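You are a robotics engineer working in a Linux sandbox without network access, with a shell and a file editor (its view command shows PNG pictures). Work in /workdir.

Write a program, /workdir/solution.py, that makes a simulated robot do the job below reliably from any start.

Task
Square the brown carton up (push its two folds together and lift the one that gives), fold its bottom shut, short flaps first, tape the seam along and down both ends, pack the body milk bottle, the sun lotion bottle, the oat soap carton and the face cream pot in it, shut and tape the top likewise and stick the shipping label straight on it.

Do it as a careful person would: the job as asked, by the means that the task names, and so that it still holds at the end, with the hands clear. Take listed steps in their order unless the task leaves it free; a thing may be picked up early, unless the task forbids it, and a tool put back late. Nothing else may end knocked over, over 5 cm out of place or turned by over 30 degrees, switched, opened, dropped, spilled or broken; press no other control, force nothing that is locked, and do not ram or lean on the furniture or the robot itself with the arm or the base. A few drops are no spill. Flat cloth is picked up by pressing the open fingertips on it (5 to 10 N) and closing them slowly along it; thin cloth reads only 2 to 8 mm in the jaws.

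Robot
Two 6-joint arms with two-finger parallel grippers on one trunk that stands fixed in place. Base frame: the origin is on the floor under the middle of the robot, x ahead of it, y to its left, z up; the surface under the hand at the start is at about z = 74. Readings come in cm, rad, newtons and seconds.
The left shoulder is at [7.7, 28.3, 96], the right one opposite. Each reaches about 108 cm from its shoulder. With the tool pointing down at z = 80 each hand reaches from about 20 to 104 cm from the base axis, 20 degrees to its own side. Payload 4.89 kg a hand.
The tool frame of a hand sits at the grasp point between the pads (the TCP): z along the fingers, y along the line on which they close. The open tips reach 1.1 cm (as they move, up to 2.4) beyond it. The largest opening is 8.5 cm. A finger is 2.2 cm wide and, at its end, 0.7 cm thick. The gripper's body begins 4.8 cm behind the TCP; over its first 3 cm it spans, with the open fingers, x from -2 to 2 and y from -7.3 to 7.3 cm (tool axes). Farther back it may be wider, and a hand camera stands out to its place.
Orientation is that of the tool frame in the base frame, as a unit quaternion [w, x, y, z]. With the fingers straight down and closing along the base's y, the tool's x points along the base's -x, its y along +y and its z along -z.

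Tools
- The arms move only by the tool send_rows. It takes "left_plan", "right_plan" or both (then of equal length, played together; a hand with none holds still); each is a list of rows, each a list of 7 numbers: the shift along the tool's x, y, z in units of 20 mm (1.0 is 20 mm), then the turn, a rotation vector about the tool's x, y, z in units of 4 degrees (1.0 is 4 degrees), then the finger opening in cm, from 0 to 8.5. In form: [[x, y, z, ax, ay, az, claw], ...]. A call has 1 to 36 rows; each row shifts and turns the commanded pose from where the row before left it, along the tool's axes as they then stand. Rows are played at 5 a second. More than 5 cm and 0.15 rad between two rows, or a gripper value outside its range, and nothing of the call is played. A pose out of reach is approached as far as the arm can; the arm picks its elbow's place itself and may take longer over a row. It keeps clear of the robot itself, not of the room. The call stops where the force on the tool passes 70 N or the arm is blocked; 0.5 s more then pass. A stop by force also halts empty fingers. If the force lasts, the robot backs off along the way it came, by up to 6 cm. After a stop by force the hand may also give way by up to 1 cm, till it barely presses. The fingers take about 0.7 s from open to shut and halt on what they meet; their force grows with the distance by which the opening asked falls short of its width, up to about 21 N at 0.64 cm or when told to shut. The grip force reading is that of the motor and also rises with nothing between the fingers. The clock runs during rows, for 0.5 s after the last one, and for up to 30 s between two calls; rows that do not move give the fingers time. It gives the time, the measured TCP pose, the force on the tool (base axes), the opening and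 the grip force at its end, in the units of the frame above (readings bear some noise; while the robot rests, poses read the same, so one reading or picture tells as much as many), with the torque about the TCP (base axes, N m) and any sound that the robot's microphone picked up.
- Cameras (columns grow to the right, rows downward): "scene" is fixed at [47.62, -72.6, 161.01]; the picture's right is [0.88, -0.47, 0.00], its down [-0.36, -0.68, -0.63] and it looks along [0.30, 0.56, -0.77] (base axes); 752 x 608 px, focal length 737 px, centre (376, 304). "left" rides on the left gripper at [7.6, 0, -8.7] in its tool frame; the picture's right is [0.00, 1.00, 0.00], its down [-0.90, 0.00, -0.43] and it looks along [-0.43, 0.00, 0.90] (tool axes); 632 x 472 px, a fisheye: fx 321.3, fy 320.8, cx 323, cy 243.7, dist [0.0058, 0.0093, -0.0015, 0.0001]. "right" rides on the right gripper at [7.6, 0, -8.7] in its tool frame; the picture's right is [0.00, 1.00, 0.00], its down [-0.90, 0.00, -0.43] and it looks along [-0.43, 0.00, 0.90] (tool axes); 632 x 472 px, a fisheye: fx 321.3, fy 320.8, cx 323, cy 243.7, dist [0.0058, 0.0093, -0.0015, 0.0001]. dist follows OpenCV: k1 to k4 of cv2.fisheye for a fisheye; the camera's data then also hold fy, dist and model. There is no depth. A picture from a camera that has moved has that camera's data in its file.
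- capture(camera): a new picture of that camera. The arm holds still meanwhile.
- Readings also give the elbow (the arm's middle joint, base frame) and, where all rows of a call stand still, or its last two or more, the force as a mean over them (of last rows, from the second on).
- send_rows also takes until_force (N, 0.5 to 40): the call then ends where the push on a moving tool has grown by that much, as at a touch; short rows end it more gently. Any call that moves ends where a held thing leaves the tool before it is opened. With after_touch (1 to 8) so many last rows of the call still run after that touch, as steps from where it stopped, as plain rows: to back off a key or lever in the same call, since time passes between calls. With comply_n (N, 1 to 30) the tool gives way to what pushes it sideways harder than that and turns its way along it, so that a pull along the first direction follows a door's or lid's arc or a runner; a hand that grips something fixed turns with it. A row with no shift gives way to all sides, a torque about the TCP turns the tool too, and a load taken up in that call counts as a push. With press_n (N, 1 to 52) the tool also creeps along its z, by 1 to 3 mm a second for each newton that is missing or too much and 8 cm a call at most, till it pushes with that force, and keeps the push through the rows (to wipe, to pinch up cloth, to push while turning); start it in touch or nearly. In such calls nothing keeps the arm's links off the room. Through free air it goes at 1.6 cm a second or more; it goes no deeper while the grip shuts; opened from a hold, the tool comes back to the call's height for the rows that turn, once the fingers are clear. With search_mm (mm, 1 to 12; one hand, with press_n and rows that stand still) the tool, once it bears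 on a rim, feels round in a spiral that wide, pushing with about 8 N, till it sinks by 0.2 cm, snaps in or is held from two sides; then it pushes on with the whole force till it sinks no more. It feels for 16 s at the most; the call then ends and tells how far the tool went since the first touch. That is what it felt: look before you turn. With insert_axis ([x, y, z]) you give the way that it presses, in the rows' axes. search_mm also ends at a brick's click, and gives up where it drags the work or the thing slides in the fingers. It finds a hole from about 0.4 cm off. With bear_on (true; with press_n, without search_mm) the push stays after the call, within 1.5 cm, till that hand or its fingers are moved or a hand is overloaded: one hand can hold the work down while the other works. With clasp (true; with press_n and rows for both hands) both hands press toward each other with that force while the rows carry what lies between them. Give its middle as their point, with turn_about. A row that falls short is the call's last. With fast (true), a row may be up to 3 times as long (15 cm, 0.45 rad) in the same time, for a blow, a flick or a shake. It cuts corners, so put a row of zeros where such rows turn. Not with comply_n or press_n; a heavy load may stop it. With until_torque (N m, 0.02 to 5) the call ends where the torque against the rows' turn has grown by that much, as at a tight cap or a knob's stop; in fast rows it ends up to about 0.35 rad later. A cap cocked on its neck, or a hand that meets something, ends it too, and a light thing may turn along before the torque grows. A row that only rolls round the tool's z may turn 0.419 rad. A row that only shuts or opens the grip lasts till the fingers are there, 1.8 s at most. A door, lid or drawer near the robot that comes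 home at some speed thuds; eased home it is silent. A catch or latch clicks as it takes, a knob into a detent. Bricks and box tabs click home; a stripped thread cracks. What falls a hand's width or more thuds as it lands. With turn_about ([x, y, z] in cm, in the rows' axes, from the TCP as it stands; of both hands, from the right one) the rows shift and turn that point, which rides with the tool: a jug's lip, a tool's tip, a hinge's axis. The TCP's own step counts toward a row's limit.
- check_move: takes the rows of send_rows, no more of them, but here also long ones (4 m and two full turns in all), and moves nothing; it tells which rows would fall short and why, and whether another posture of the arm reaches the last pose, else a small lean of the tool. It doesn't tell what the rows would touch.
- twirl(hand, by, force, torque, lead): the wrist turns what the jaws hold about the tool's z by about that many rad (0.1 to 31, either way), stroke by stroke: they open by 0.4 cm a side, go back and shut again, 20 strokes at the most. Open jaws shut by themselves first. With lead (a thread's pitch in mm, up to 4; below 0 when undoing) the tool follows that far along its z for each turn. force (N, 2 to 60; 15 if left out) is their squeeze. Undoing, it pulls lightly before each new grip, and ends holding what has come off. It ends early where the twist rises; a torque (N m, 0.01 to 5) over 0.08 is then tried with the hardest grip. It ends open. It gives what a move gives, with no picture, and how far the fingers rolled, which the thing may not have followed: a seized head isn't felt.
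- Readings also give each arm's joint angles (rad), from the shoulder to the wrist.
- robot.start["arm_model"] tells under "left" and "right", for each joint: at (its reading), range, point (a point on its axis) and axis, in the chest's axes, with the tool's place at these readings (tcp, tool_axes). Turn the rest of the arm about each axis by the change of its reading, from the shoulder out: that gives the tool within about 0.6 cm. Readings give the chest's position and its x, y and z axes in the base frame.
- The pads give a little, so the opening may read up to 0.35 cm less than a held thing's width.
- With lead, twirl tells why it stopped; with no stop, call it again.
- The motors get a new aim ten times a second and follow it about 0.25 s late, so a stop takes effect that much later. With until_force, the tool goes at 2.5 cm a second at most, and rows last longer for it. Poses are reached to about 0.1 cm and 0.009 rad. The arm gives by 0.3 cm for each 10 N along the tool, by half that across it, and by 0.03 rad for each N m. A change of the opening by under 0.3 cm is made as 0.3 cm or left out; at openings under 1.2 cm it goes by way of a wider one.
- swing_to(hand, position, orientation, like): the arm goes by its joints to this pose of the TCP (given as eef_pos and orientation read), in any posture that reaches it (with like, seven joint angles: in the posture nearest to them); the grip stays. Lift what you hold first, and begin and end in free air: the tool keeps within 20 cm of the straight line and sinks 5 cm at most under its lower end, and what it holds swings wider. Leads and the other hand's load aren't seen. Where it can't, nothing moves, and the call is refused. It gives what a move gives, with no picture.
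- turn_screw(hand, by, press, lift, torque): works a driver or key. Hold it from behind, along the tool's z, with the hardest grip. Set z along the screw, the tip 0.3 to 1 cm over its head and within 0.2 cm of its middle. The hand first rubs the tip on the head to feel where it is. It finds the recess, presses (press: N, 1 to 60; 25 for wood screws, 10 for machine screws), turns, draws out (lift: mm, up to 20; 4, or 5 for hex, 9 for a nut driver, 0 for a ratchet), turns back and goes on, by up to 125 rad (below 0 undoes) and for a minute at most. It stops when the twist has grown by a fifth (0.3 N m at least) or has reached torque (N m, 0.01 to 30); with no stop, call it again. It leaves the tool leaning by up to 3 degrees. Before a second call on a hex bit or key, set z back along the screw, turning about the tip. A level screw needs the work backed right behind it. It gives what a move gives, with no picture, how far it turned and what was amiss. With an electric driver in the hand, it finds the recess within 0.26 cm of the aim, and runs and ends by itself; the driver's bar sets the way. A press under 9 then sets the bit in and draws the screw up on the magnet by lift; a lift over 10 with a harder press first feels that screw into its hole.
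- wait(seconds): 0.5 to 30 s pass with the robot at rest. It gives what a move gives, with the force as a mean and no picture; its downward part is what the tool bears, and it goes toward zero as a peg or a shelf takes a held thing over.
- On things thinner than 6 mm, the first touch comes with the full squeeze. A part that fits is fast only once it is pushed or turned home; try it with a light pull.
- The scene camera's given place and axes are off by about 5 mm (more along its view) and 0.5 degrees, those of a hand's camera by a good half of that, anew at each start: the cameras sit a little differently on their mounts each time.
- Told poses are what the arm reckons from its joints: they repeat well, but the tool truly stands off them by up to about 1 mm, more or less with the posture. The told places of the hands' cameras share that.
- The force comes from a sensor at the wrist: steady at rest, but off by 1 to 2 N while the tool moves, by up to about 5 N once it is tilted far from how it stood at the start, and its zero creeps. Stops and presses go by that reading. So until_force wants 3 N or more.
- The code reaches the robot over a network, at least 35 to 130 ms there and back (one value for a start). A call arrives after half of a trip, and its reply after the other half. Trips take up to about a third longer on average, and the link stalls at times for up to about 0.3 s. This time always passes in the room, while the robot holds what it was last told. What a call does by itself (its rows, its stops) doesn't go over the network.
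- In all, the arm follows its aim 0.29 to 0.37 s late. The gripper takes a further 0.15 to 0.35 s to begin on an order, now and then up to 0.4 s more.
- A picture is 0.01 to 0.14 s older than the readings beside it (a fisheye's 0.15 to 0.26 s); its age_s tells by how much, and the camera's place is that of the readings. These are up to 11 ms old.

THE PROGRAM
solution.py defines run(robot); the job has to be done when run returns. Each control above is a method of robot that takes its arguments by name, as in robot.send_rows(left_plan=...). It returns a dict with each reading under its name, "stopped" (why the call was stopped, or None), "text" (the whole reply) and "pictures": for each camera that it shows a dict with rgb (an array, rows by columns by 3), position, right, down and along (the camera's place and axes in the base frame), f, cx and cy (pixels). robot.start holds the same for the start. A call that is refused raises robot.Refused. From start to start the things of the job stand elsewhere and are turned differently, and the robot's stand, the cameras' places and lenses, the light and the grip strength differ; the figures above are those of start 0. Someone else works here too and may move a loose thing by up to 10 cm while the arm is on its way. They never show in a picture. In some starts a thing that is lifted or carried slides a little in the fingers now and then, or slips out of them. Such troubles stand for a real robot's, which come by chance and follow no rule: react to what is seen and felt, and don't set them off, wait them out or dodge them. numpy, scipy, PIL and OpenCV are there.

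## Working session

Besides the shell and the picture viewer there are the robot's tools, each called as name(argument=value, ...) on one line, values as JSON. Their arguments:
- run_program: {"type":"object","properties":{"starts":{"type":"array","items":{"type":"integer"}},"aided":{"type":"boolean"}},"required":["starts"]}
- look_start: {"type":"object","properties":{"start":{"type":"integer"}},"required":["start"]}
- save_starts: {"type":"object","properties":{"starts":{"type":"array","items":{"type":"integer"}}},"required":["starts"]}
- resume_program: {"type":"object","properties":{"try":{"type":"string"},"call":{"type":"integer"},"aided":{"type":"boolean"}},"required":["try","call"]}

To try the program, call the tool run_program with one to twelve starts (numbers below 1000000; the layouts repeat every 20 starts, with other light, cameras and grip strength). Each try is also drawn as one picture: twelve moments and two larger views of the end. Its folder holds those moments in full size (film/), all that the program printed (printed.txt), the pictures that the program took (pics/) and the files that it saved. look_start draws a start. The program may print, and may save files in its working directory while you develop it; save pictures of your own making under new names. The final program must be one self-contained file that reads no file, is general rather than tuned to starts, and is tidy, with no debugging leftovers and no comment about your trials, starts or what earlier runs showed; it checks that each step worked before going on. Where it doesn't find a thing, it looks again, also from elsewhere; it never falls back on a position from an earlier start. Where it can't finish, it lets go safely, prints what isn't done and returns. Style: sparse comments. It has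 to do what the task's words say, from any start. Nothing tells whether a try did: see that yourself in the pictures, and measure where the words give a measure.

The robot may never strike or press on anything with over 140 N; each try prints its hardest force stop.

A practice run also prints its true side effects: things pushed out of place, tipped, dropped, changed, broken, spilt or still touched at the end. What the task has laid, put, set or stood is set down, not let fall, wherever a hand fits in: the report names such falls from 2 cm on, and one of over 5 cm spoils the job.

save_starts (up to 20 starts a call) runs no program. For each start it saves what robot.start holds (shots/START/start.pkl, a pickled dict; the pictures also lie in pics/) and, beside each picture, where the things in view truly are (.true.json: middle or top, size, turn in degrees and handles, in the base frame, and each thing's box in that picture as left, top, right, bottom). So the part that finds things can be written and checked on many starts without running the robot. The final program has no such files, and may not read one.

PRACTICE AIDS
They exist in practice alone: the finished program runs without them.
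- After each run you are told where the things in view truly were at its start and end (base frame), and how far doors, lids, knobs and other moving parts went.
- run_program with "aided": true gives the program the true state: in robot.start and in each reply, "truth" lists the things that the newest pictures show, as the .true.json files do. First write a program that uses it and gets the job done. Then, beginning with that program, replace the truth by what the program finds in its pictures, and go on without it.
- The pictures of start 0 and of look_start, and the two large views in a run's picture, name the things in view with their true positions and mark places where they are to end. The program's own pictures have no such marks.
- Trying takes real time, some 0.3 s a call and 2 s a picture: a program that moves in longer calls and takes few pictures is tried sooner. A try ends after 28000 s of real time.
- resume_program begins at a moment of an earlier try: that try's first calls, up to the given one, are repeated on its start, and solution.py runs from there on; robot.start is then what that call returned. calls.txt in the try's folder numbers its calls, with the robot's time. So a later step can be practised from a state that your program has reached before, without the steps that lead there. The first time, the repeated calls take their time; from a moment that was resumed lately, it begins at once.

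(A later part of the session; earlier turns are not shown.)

run_program(starts=[19,3,12,10,6,17], aided=true)

```text
start 19: the program ran to its end; ended at 968 s after 456 calls; force stops 0; side effects: ship orange was dropped, not set down; sun lotion bottle was let fall 19 cm into its place; picture: runs/047_start19/film.png
truly, at the start (base frame, cm): brown carton middle [54.8, 6.2, 74.2], turned -90.0 degrees; body milk bottle middle [60.8, 31.9, 75.7], turned 95.0 degrees; brown carton inside top [50.3, 6.2, 81.8], turned -90.0 degrees; sun lotion bottle middle [60.1, 40.3, 75.7], turned 95.0 degrees; oat soap carton middle [74.8, 33.2, 75.9], turned 95.0 degrees; face cream pot middle [74.1, 41.6, 76.4], turned 95.0 degrees; shipping label middle [56.3, -44.0, 81.5], turned -90.0 degrees; yellow kit tray middle [67.0, 36.7, 74.9], turned 95.0 degrees; brown carton back wall middle [54.8, -8.8, 75.1], turned to 178.0 degrees (shut 90.0, open 0.0); brown carton right wall middle [54.8, -12.3, 74.4], turned to 2.0 degrees (shut 90.0, open 0.0); brown carton back top flap middle [63.7, -8.8, 75.1], turned to 0.0 degrees (shut 90.0, open 0.0); brown carton back bottom flap middle [45.9, -8.8, 75.1], turned to 0.0 degrees (shut 90.0, open 0.0); brown carton right top flap middle [63.3, -12.3, 74.4], turned to -0.0 degrees (shut 90.0, open 0.0); brown carton right bottom flap middle [46.3, -12.3, 74.4], turned to -0.0 degrees (shut 90.0, open 0.0); red tape gun middle [56.8, -29.5, 76.9], turned 0.0 degrees; brown carton front top flap middle [63.7, 6.2, 74.2], turned to 0.0 degrees (shut 90.0, open 0.0)
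truly, at the end (base frame, cm): brown carton middle [60.5, -7.8, 79.2], turned 160.0 degrees; shipping label middle [56.3, -44.0, 81.5], turned -90.0 degrees; brown carton right top flap middle [56.0, 2.2, 83.9], turned to 90.0 degrees (shut 90.0, open 0.0); brown carton left top flap middle [69.8, -3.2, 83.9], turned to 90.0 degrees (shut 90.0, open 0.0); brown carton back top flap middle [63.9, 3.3, 84.3], turned to 90.3 degrees (shut 90.0, open 0.0); brown carton front top flap middle [61.9, -4.2, 84.3], turned to 90.2 degrees (shut 90.0, open 0.0); brown carton right wall middle [52.4, 3.4, 79.2], turned to 87.4 degrees (shut 90.0, open 0.0); brown carton left wall middle [73.4, -4.3, 79.2], turned to 87.4 degrees (shut 90.0, open 0.0); brown carton back wall middle [65.3, 6.8, 79.2], turned to 92.6 degrees (shut 90.0, open 0.0); leaflet middle [94.8, -4.0, 87.3], turned -90.0 degrees; brown carton front bottom flap middle [61.9, -4.2, 74.2], turned to 90.0 degrees (shut 90.0, open 0.0); red tape gun middle [57.5, -29.2, 76.9], turned 2.0 degrees; yellow kit tray middle [67.0, 36.7, 74.9], turned 95.0 degrees
truly, parts that move: brown carton back wall turns from 90 (shut) to 0 (open) degrees: 178 at the start, 45.1 to 178 on the way, 92.6 at the end; brown carton right wall turns from 90 (shut) to 0 (open) degrees: 2 at the start, 2 to 134.9 on the way, 87.4 at the end; brown carton back top flap turns from 90 (shut) to 0 (open) degrees: 0 at the start, -105.2 to 90.3 on the way, 90.3 at the end; brown carton back bottom flap turns from 90 (shut) to 0 (open) degrees: 0 at the start, 0 to 90.3 on the way, 90 at the end; brown carton right top flap turns from 90 (shut) to 0 (open) degrees: -0 at the start, -0 to 147.2 on the way, 90 at the end; brown carton right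 bottom flap turns from 90 (shut) to 0 (open) degrees: -0 at the start, -0.4 to 149.4 on the way, 89.7 at the end; brown carton front top flap turns from 90 (shut) to 0 (open) degrees: 0 at the start, -105.3 to 90.3 on the way, 90.2 at the end; brown carton left wall turns from 90 (shut) to 0 (open) degrees: 2 at the start, 2 to 134.9 on the way, 87.4 at the end
Trying again: the thing slipped out of the fingers
Trying again: the thing slipped out of the fingers
The sun lotion bottle fell into the carton and stays as it lies.
Trying again: the oat soap carton doesn't go in

start 3: the program ran to its end; ended at 810 s after 395 calls; force stops 0; side effects: ship orange was dropped, not set down; sun lotion bottle was let fall 17 cm into its place; picture: runs/047_start3/film.png
truly, at the start (base frame, cm): brown carton middle [64.4, 21.7, 74.2], turned -34.0 degrees; body milk bottle middle [69.8, 50.4, 75.7], turned 83.0 degrees; brown carton inside top [62.0, 18.0, 81.8], turned -34.0 degrees; sun lotion bottle middle [70.7, 58.8, 75.7], turned 83.0 degrees; oat soap carton middle [83.7, 48.8, 75.9], turned 83.0 degrees; face cream pot middle [84.7, 57.2, 76.4], turned 83.0 degrees; shipping label middle [60.2, -33.0, 81.5], turned -95.0 degrees; red tape gun middle [65.8, -13.5, 76.9], turned 23.0 degrees; brown carton back bottom flap middle [72.0, 6.0, 75.1], turned to 0.0 degrees (shut 90.0, open 0.0); brown carton front bottom flap middle [59.5, 14.3, 74.2], turned to 0.0 degrees (shut 90.0, open 0.0); brown carton left bottom flap middle [56.8, 16.6, 74.8], turned to 0.0 degrees (shut 90.0, open 0.0); brown carton left top flap middle [66.2, 30.8, 74.8], turned to 0.0 degrees (shut 90.0, open 0.0); yellow kit tray middle [76.8, 53.9, 74.9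], turned 83.0 degrees; brown carton back wall middle [76.9, 13.4, 75.1], turned to 178.0 degrees (shut 90.0, open 0.0); brown carton left wall middle [61.5, 23.7, 74.8], turned to 2.0 degrees (shut 90.0, open 0.0); brown carton front top flap middle [69.3, 29.1, 74.2], turned to 0.0 degrees (shut 90.0, open 0.0)
truly, at the end (base frame, cm): brown carton middle [58.8, 3.0, 79.2], turned 159.0 degrees; body milk bottle middle [58.2, 10.8, 75.9], turned -19.0 degrees; brown carton inside top [61.5, 10.2, 74.8], turned 159.0 degrees; sun lotion bottle middle [63.3, 8.6, 77.1], turned -81.0 degrees; oat soap carton middle [83.6, 49.5, 75.9], turned 83.0 degrees; face cream pot middle [84.7, 57.2, 76.4], turned 83.0 degrees; shipping label middle [60.2, -33.0, 81.5], turned -95.0 degrees; yellow kit tray middle [76.8, 53.9, 74.9], turned 83.0 degrees; brown carton front top flap middle [57.6, -0.1, 86.2], turned to -60.6 degrees (shut 90.0, open 0.0); brown carton left top flap middle [71.7, 6.4, 87.7], turned to 0.3 degrees (shut 90.0, open 0.0); brown carton right top flap middle [50.7, 14.2, 87.7], turned to 0.1 degrees (shut 90.0, open 0.0); brown carton back top flap middle [64.8, 20.7, 86.2], turned to -61.1 degrees (shut 90.0, open 0.0); brown carton left wall middle [71.7, 6.3, 79.2], turned to 87.5 degrees (shut 90.0, open 0.0); brown carton right wall middle [50.7, 14.2, 79.2], turned to 87.5 degrees (shut 90.0, open 0.0); brown carton back wall middle [63.6, 17.6, 79.2], turned to 92.5 degrees (shut 90.0, open 0.0); red tape gun middle [65.9, -13.6, 76.9], turned 23.0 degrees
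truly, parts that move: brown carton back bottom flap turns from 90 (shut) to 0 (open) degrees: 0 at the start, 0 to 90.4 on the way, 90 at the end; brown carton front bottom flap turns from 90 (shut) to 0 (open) degrees: 0 at the start, 0 to 90.4 on the way, 90 at the end; brown carton left bottom flap turns from 90 (shut) to 0 (open) degrees: 0 at the start, 0 to 151.8 on the way, 89.7 at the end; brown carton left top flap turns from 90 (shut) to 0 (open) degrees: 0 at the start, 0 to 0.5 on the way, 0.3 at the end; brown carton back wall turns from 90 (shut) to 0 (open) degrees: 178 at the start, 45 to 178 on the way, 92.5 at the end; brown carton left wall turns from 90 (shut) to 0 (open) degrees: 2 at the start, 2 to 135 on the way, 87.5 at the end; brown carton front top flap turns from 90 (shut) to 0 (open) degrees: 0 at the start, -105.8 to 4 on the way, -60.6 at the end; brown carton back top flap turns from 90 (shut) to 0 (open) degrees: 0 at the start, -106.3 to 2.3 on the way, -61.1 at the end
Trying again: the thing slipped out of the fingers
The sun lotion bottle fell into the carton and stays as it lies.
Trying again: the oat soap carton doesn't go in
Trying again: the oat soap carton doesn't go in
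Trying again: the oat soap carton doesn't go in
Trying again: the oat soap carton doesn't go in
Could not pack the oat soap carton: the oat soap carton doesn't go in.
Not done: pack the oat soap carton; pack the face cream pot; fold the top's short flaps; fold the top's long flaps; tape the top; put the tape gun back; stick the label on; take the hands away.

start 12: the program ran to its end; ended at 825 s after 405 calls; force stops 0; side effects: none; picture: runs/047_start12/film.png
truly, at the start (base frame, cm): brown carton middle [68.0, 2.2, 74.2], turned -66.0 degrees; body milk bottle middle [74.5, 43.0, 75.7], turned 27.0 degrees; brown carton inside top [63.9, 0.4, 81.8], turned -66.0 degrees; sun lotion bottle middle [82.0, 46.8, 75.7], turned 27.0 degrees; oat soap carton middle [80.9, 30.5, 75.9], turned 27.0 degrees; face cream pot middle [88.4, 34.3, 76.4], turned 27.0 degrees; shipping label middle [69.8, -46.6, 81.5], turned -110.0 degrees; brown carton back bottom flap middle [66.0, -15.1, 75.1], turned to 0.0 degrees (shut 90.0, open 0.0); brown carton right bottom flap middle [67.8, -18.1, 74.4], turned to -0.0 degrees (shut 90.0, open 0.0); brown carton front bottom flap middle [59.9, -1.4, 74.2], turned to 0.0 degrees (shut 90.0, open 0.0); brown carton left bottom flap middle [58.8, 2.0, 74.8], turned to 0.0 degrees (shut 90.0, open 0.0); brown carton back wall middle [74.1, -11.5, 75.1], turned to 178.0 degrees (shut 90.0, open 0.0); brown carton right wall middle [75.5, -14.7, 74.4], turned to 2.0 degrees (shut 90.0, open 0.0); yellow kit tray middle [81.3, 39.0, 74.9], turned 27.0 degrees; brown carton left wall middle [66.6, 5.4, 74.8], turned to 2.0 degrees (shut 90.0, open 0.0); red tape gun middle [79.6, -28.5, 76.9], turned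 -2.0 degrees
truly, at the end (base frame, cm): brown carton middle [63.3, -7.7, 79.2], turned 161.0 degrees; shipping label middle [69.8, -46.6, 81.5], turned -110.0 degrees; brown carton left top flap middle [72.3, -2.8, 83.9], turned to 90.0 degrees (shut 90.0, open 0.0); brown carton right top flap middle [58.5, 2.2, 83.9], turned to 90.0 degrees (shut 90.0, open 0.0); brown carton front top flap middle [64.5, -4.1, 84.3], turned to 90.2 degrees (shut 90.0, open 0.0); brown carton back top flap middle [66.3, 3.4, 84.3], turned to 90.3 degrees (shut 90.0, open 0.0); brown carton left wall middle [76.0, -3.9, 79.2], turned to 87.5 degrees (shut 90.0, open 0.0); brown carton right wall middle [54.8, 3.2, 79.2], turned to 87.5 degrees (shut 90.0, open 0.0); brown carton back wall middle [67.6, 7.0, 79.2], turned to 92.5 degrees (shut 90.0, open 0.0); red tape gun middle [79.8, -28.1, 76.9], turned 0.0 degrees; leaflet middle [108.6, -7.3, 87.3], turned -92.0 degrees
truly, parts that move: brown carton back bottom flap turns from 90 (shut) to 0 (open) degrees: 0 at the start, 0 to 90.4 on the way, 90 at the end; brown carton right bottom flap turns from 90 (shut) to 0 (open) degrees: -0 at the start, -0.3 to 151.3 on the way, 89.7 at the end; brown carton front bottom flap turns from 90 (shut) to 0 (open) degrees: 0 at the start, 0 to 90.3 on the way, 90 at the end; brown carton left bottom flap turns from 90 (shut) to 0 (open) degrees: 0 at the start, -0.3 to 149.5 on the way, 89.7 at the end; brown carton back wall turns from 90 (shut) to 0 (open) degrees: 178 at the start, 45 to 178 on the way, 92.5 at the end; brown carton right wall turns from 90 (shut) to 0 (open) degrees: 2 at the start, 2 to 135 on the way, 87.5 at the end; brown carton left wall turns from 90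 (shut) to 0 (open) degrees: 2 at the start, 2 to 135 on the way, 87.5 at the end; brown carton left top flap turns from 90 (shut) to 0 (open) degrees: 0 at the start, 0 to 146.6 on the way, 90 at the end
Trying again: the thing slipped out of the fingers

start 10: the program ran to its end; ended at 644 s after 347 calls; force stops 0; side effects: ship orange was dropped, not set down; ship white was dropped, not set down; body milk bottle was let fall 9 cm into its place; sun lotion bottle was let fall 19 cm into its place; picture: runs/047_start10/film.png
truly, at the start (base frame, cm): brown carton middle [74.5, 9.0, 74.2], turned -75.0 degrees; body milk bottle middle [87.5, 38.8, 75.7], turned -98.0 degrees; brown carton inside top [70.2, 7.8, 81.8], turned -75.0 degrees; sun lotion bottle middle [86.3, 30.5, 75.7], turned -98.0 degrees; oat soap carton middle [73.6, 40.9, 75.9], turned -98.0 degrees; face cream pot middle [72.4, 32.6, 76.4], turned -98.0 degrees; shipping label middle [77.4, -46.7, 81.5], turned -119.0 degrees; brown carton back bottom flap middle [69.9, -7.8, 75.1], turned to 0.0 degrees (shut 90.0, open 0.0); brown carton right bottom flap middle [71.2, -11.1, 74.4], turned to -0.0 degrees (shut 90.0, open 0.0); brown carton front bottom flap middle [66.0, 6.6, 74.2], turned to 0.0 degrees (shut 90.0, open 0.0); brown carton left bottom flap middle [65.4, 10.1, 74.8], turned to 0.0 degrees (shut 90.0, open 0.0); brown carton back wall middle [78.5, -5.5, 75.1], turned to 178.0 degrees (shut 90.0, open 0.0); brown carton right wall middle [79.4, -8.9, 74.4], turned to 2.0 degrees (shut 90.0, open 0.0); brown carton left wall middle [73.6, 12.4, 74.8], turned to 2.0 degrees (shut 90.0, open 0.0); red tape gun middle [77.5, -30.4, 76.9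], turned 0.0 degrees; brown carton back top flap middle [87.0, -3.1, 75.1], turned to 0.0 degrees (shut 90.0, open 0.0)
truly, at the end (base frame, cm): brown carton middle [67.1, -8.3, 79.2], turned 161.0 degrees; body milk bottle middle [65.8, -1.5, 76.0], turned 157.0 degrees; brown carton inside top [69.6, -1.0, 74.8], turned 161.0 degrees; oat soap carton middle [73.6, 40.9, 75.9], turned -98.0 degrees; face cream pot middle [72.4, 32.6, 76.4], turned -98.0 degrees; shipping label middle [77.4, -46.7, 81.5], turned -119.0 degrees; brown carton back top flap middle [72.5, 9.6, 86.2], turned to -59.7 degrees (shut 90.0, open 0.0); brown carton front top flap middle [66.1, -11.4, 86.2], turned to -60.5 degrees (shut 90.0, open 0.0); brown carton left top flap middle [79.9, -4.4, 87.7], turned to 0.0 degrees (shut 90.0, open 0.0); brown carton right top flap middle [58.6, 2.7, 87.7], turned to -1.4 degrees (shut 90.0, open 0.0); brown carton back wall middle [71.4, 6.5, 79.2], turned to 92.5 degrees (shut 90.0, open 0.0); brown carton left wall middle [79.9, -4.4, 79.2], turned to 87.5 degrees (shut 90.0, open 0.0); brown carton right wall middle [58.7, 2.7, 79.2], turned to 87.5 degrees (shut 90.0, open 0.0)
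truly, parts that move: brown carton back bottom flap turns from 90 (shut) to 0 (open) degrees: 0 at the start, 0 to 90.3 on the way, 90 at the end; brown carton right bottom flap turns from 90 (shut) to 0 (open) degrees: -0 at the start, -0.4 to 149.8 on the way, 89.9 at the end; brown carton front bottom flap turns from 90 (shut) to 0 (open) degrees: 0 at the start, 0 to 90.3 on the way, 90.2 at the end; brown carton left bottom flap turns from 90 (shut) to 0 (open) degrees: 0 at the start, -0.6 to 150.5 on the way, 89.9 at the end; brown carton back wall turns from 90 (shut) to 0 (open) degrees: 178 at the start, 45 to 178 on the way, 92.5 at the end; brown carton right wall turns from 90 (shut) to 0 (open) degrees: 2 at the start, 2 to 135 on the way, 87.5 at the end; brown carton left wall turns from 90 (shut) to 0 (open) degrees: 2 at the start, 2 to 135 on the way, 87.5 at the end; brown carton back top flap turns from 90 (shut) to 0 (open) degrees: 0 at the start, -104.6 to 3.1 on the way, -59.7 at the end
Trying again: the thing slipped out of the fingers
Trying again: the thing slipped out of the fingers
Trying again: I can't find the sun lotion bottle
Trying again: I can't find the sun lotion bottle
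Trying again: I can't find the sun lotion bottle
Could not pack the sun lotion bottle: I can't find the sun lotion bottle.
Not done: pack the sun lotion bottle; pack the oat soap carton; pack the face cream pot; fold the top's short flaps; fold the top's long flaps; tape the top; put the tape gun back; stick the label on; take the hands away.

start 6: the program ran to its end; ended at 812 s after 411 calls; force stops 0; side effects: ship white was dropped, not set down; ship orange was dropped, not set down; ship pot was dropped, not set down; body milk bottle was let fall 19 cm into its place; sun lotion bottle was let fall 13 cm into its place; face cream pot was let fall 16 cm into its place; picture: runs/047_start6/film.png
truly, at the start (base frame, cm): brown carton middle [65.6, 1.6, 74.2], turned -116.0 degrees; body milk bottle middle [67.1, 38.4, 75.7], turned -2.0 degrees; brown carton inside top [61.6, 3.6, 81.8], turned -116.0 degrees; sun lotion bottle middle [75.5, 38.1, 75.7], turned -2.0 degrees; oat soap carton middle [66.7, 24.3, 75.9], turned -2.0 degrees; face cream pot middle [75.1, 24.1, 76.4], turned -2.0 degrees; shipping label middle [62.3, -50.9, 81.5], turned -83.0 degrees; brown carton back top flap middle [66.9, -15.8, 75.1], turned to 0.0 degrees (shut 90.0, open 0.0); brown carton back wall middle [58.9, -11.8, 75.1], turned to 178.0 degrees (shut 90.0, open 0.0); red tape gun middle [67.5, -32.5, 76.9], turned 14.0 degrees; brown carton back bottom flap middle [51.0, -7.9, 75.1], turned to 0.0 degrees (shut 90.0, open 0.0); yellow kit tray middle [71.1, 31.7, 74.9], turned -2.0 degrees; brown carton front top flap middle [73.5, -2.3, 74.2], turned to 0.0 degrees (shut 90.0, open 0.0); brown carton left top flap middle [74.7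, 1.0, 74.8], turned to 0.0 degrees (shut 90.0, open 0.0); brown carton left wall middle [67.1, 4.8, 74.8], turned to 2.0 degrees (shut 90.0, open 0.0); brown carton front bottom flap middle [57.6, 5.5, 74.2], turned to 0.0 degrees (shut 90.0, open 0.0)
truly, at the end (base frame, cm): brown carton middle [60.8, -1.9, 79.2], turned 161.0 degrees; body milk bottle middle [56.1, 5.8, 76.0], turned -16.0 degrees; sun lotion bottle middle [61.5, 5.5, 75.7], turned 162.0 degrees; oat soap carton middle [65.3, 3.1, 77.3], turned -18.0 degrees; shipping label middle [62.3, -50.9, 81.5], turned -83.0 degrees; brown carton front top flap middle [60.6, -2.5, 88.1], turned to -10.0 degrees (shut 90.0, open 0.0); brown carton back top flap middle [65.9, 13.5, 88.0], turned to -13.2 degrees (shut 90.0, open 0.0); brown carton right top flap middle [55.9, 7.9, 85.5], turned to 65.1 degrees (shut 90.0, open 0.0); brown carton left top flap middle [70.4, 2.9, 85.3], turned to 68.7 degrees (shut 90.0, open 0.0); brown carton back wall middle [65.7, 12.7, 79.3], turned to 90.3 degrees (shut 90.0, open 0.0); brown carton right wall middle [52.6, 9.0, 79.2], turned to 89.7 degrees (shut 90.0, open 0.0); brown carton front bottom flap middle [62.0, 1.7, 74.2], turned to 89.9 degrees (shut 90.0, open 0.0); brown carton back bottom flap middle [64.4, 9.1, 74.2], turned to 89.9 degrees (shut 90.0, open 0.0); brown carton right bottom flap middle [56.3, 7.8, 74.5], turned to 89.7 degrees (shut 90.0, open 0.0); brown carton left bottom flap middle [70.2, 3.0, 74.6], turned to 89.7 degrees (shut 90.0, open 0.0); yellow kit tray middle [71.1, 31.7, 74.9], turned -2.0 degrees
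truly, parts that move: brown carton back top flap turns from 90 (shut) to 0 (open) degrees: 0 at the start, -104.9 to 5.8 on the way, -13.2 at the end; brown carton back wall turns from 90 (shut) to 0 (open) degrees: 178 at the start, 45 to 178 on the way, 90.3 at the end; brown carton back bottom flap turns from 90 (shut) to 0 (open) degrees: 0 at the start, 0 to 90.4 on the way, 89.9 at the end; brown carton front top flap turns from 90 (shut) to 0 (open) degrees: 0 at the start, -106.6 to 6.8 on the way, -10 at the end; brown carton left top flap turns from 90 (shut) to 0 (open) degrees: 0 at the start, 0 to 118.8 on the way, 68.7 at the end; brown carton left wall turns from 90 (shut) to 0 (open) degrees: 2 at the start, 2 to 135 on the way, 89.7 at the end; brown carton front bottom flap turns from 90 (shut) to 0 (open) degrees: 0 at the start, 0 to 90.3 on the way, 89.9 at the end; brown carton left bottom flap turns from 90 (shut) to 0 (open) degrees: 0 at the start, -0.3 to 149.2 on the way, 89.7 at the end
Trying again: the thing slipped out of the fingers
The body milk bottle fell into the carton and stays as it lies.
Trying again: the thing slipped out of the fingers
The sun lotion bottle fell into the carton and stays as it lies.
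Trying again: the thing slipped out of the fingers
The face cream pot fell into the carton and stays as it lies.
Trying again: a flap catches
Trying again: a flap catches
Trying again: a flap catches
Trying again: a flap catches
Could not fold the top's long flaps: a flap catches.
Not done: fold the top's long flaps; tape the top; put the tape gun back; stick the label on; take the hands away.

start 17: the program ran to its end; ended at 663 s after 358 calls; force stops 0; side effects: ship white was dropped, not set down; body milk bottle was let fall 19 cm into its place; picture: runs/047_start17/film.png
truly, at the start (base frame, cm): brown carton middle [66.0, 16.7, 74.2], turned 9.0 degrees; body milk bottle middle [86.6, 52.1, 75.7], turned -89.0 degrees; brown carton inside top [66.7, 12.3, 81.8], turned 9.0 degrees; sun lotion bottle middle [86.7, 43.7, 75.7], turned -89.0 degrees; oat soap carton middle [72.6, 52.0, 75.9], turned -89.0 degrees; face cream pot middle [72.7, 43.6, 76.4], turned -89.0 degrees; shipping label middle [65.8, -34.5, 81.5], turned -102.0 degrees; red tape gun middle [72.0, -15.5, 76.9], turned -5.0 degrees; brown carton left bottom flap middle [63.8, 7.8, 74.8], turned to 0.0 degrees (shut 90.0, open 0.0); brown carton front bottom flap middle [67.4, 8.0, 74.2], turned to 0.0 degrees (shut 90.0, open 0.0); brown carton left wall middle [62.5, 16.2, 74.8], turned to 2.0 degrees (shut 90.0, open 0.0); brown carton back bottom flap middle [82.2, 10.2, 75.1], turned to 0.0 degrees (shut 90.0, open 0.0); label feeder middle [68.2, -35.0, 77.7], turned -102.0 degrees; yellow kit tray middle [80.1, 47.9, 74.9], turned -89.0 degrees; brown carton left top flap middle [61.2, 24.6, 74.8], turned to 0.0 degrees (shut 90.0, open 0.0);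 brown carton back wall middle [80.8, 19.0, 75.1], turned to 178.0 degrees (shut 90.0, open 0.0)
truly, at the end (base frame, cm): brown carton middle [58.7, -4.5, 79.2], turned 159.0 degrees; body milk bottle middle [59.6, 24.2, 75.3], turned -120.0 degrees; brown carton inside top [61.4, 2.7, 74.8], turned 159.0 degrees; sun lotion bottle middle [86.7, 43.7, 75.7], turned -89.0 degrees; oat soap carton middle [72.6, 52.0, 75.9], turned -89.0 degrees; face cream pot middle [72.7, 43.6, 76.4], turned -89.0 degrees; shipping label middle [65.8, -34.5, 81.5], turned -102.0 degrees; leaflet middle [103.2, 5.9, 87.3], turned -97.0 degrees; brown carton left top flap middle [71.5, -1.1, 87.7], turned to 0.1 degrees (shut 90.0, open 0.0); brown carton left wall middle [71.5, -1.1, 79.2], turned to 87.5 degrees (shut 90.0, open 0.0); brown carton back top flap middle [64.6, 13.2, 86.2], turned to -60.3 degrees (shut 90.0, open 0.0); brown carton back wall middle [63.5, 10.1, 79.2], turned to 92.5 degrees (shut 90.0, open 0.0); brown carton front top flap middle [57.5, -7.6, 86.1], turned to -61.1 degrees (shut 90.0, open 0.0); brown carton left bottom flap middle [67.9, 0.1, 74.6], turned to 89.9 degrees (shut 90.0, open 0.0); brown carton right top flap middle [50.6, 6.7, 87.7], turned to 0.1 degrees (shut 90.0, open 0.0); red tape gun middle [72.3, -15.4, 76.9], turned -5.0 degrees
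truly, parts that move: brown carton left bottom flap turns from 90 (shut) to 0 (open) degrees: 0 at the start, -0.2 to 149 on the way, 89.9 at the end; brown carton front bottom flap turns from 90 (shut) to 0 (open) degrees: 0 at the start, 0 to 90.3 on the way, 90.2 at the end; brown carton left wall turns from 90 (shut) to 0 (open) degrees: 2 at the start, 2 to 135 on the way, 87.5 at the end; brown carton back bottom flap turns from 90 (shut) to 0 (open) degrees: 0 at the start, 0 to 90.3 on the way, 90.1 at the end; brown carton left top flap turns from 90 (shut) to 0 (open) degrees: 0 at the start, 0 to 0.5 on the way, 0.1 at the end; brown carton back wall turns from 90 (shut) to 0 (open) degrees: 178 at the start, 45 to 178 on the way, 92.5 at the end; brown carton back top flap turns from 90 (shut) to 0 (open) degrees: 0 at the start, -104.8 to 1.7 on the way, -60.3 at the end; brown carton front top flap turns from 90 (shut) to 0 (open) degrees: 0 at the start, -106.2 to 3.5 on the way, -61.1 at the end
Trying again: the thing slipped out of the fingers
Trying again: the fingers missed their hold
Trying again: the arm keeps stopping
Trying again: the arm keeps stopping
Could not pack the body milk bottle: the arm keeps stopping.
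Not done: pack the body milk bottle; pack the sun lotion bottle; pack the oat soap carton; pack the face cream pot; fold the top's short flaps; fold the top's long flaps; tape the top; put the tape gun back; stick the label on; take the hands away.
```

```bash
cd /workdir; ls; wc -l src/*.py; cat dev/build.sh; ls runs | tail -20
```

```text
dev
pics
runs
shots
solution.py
src
src_041
start0
view
   84 src/a_head.py
  247 src/b_see.py
  174 src/c_arms.py
   65 src/d_plan.py
  749 src/e_job.py
 1319 total
#!/bin/bash
# usage: build.sh final | dev [stop_after [try step]]
cd /workdir
if [ "$1" = final ]; then cat src/*.py | grep -v '# DEV' > solution.py; exit; fi
n=$(cat src/[a-d]*.py | wc -l)
cat src/*.py dev/probe.py | sed "s/JOB_OFFSET/$n/" > solution.py
[ -n "$2" ] && [ "$2" != - ] && sed -i "s/^STOP_AFTER = None/STOP_AFTER = $2/" solution.py
if [ -n "$3" ]; then d=$(ls -d runs/$3* | head -1); echo "RESUME = '$(cat $d/state_$(printf %02d $4).txt)'" >> solution.py; echo $d; grep "^STEP $4 " $d/log.txt; fi
python3 -c "import ast;ast.parse(open('solution.py').read())"
044_start2
044_start4
045_start0
045_start1
045_start18
045_start19
045_start4
045_start7
046_start112
046_start15
046_start18
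046_start19
046_start3
046_start9
047_start10
047_start12
047_start17
047_start19
047_start3
047_start6
```

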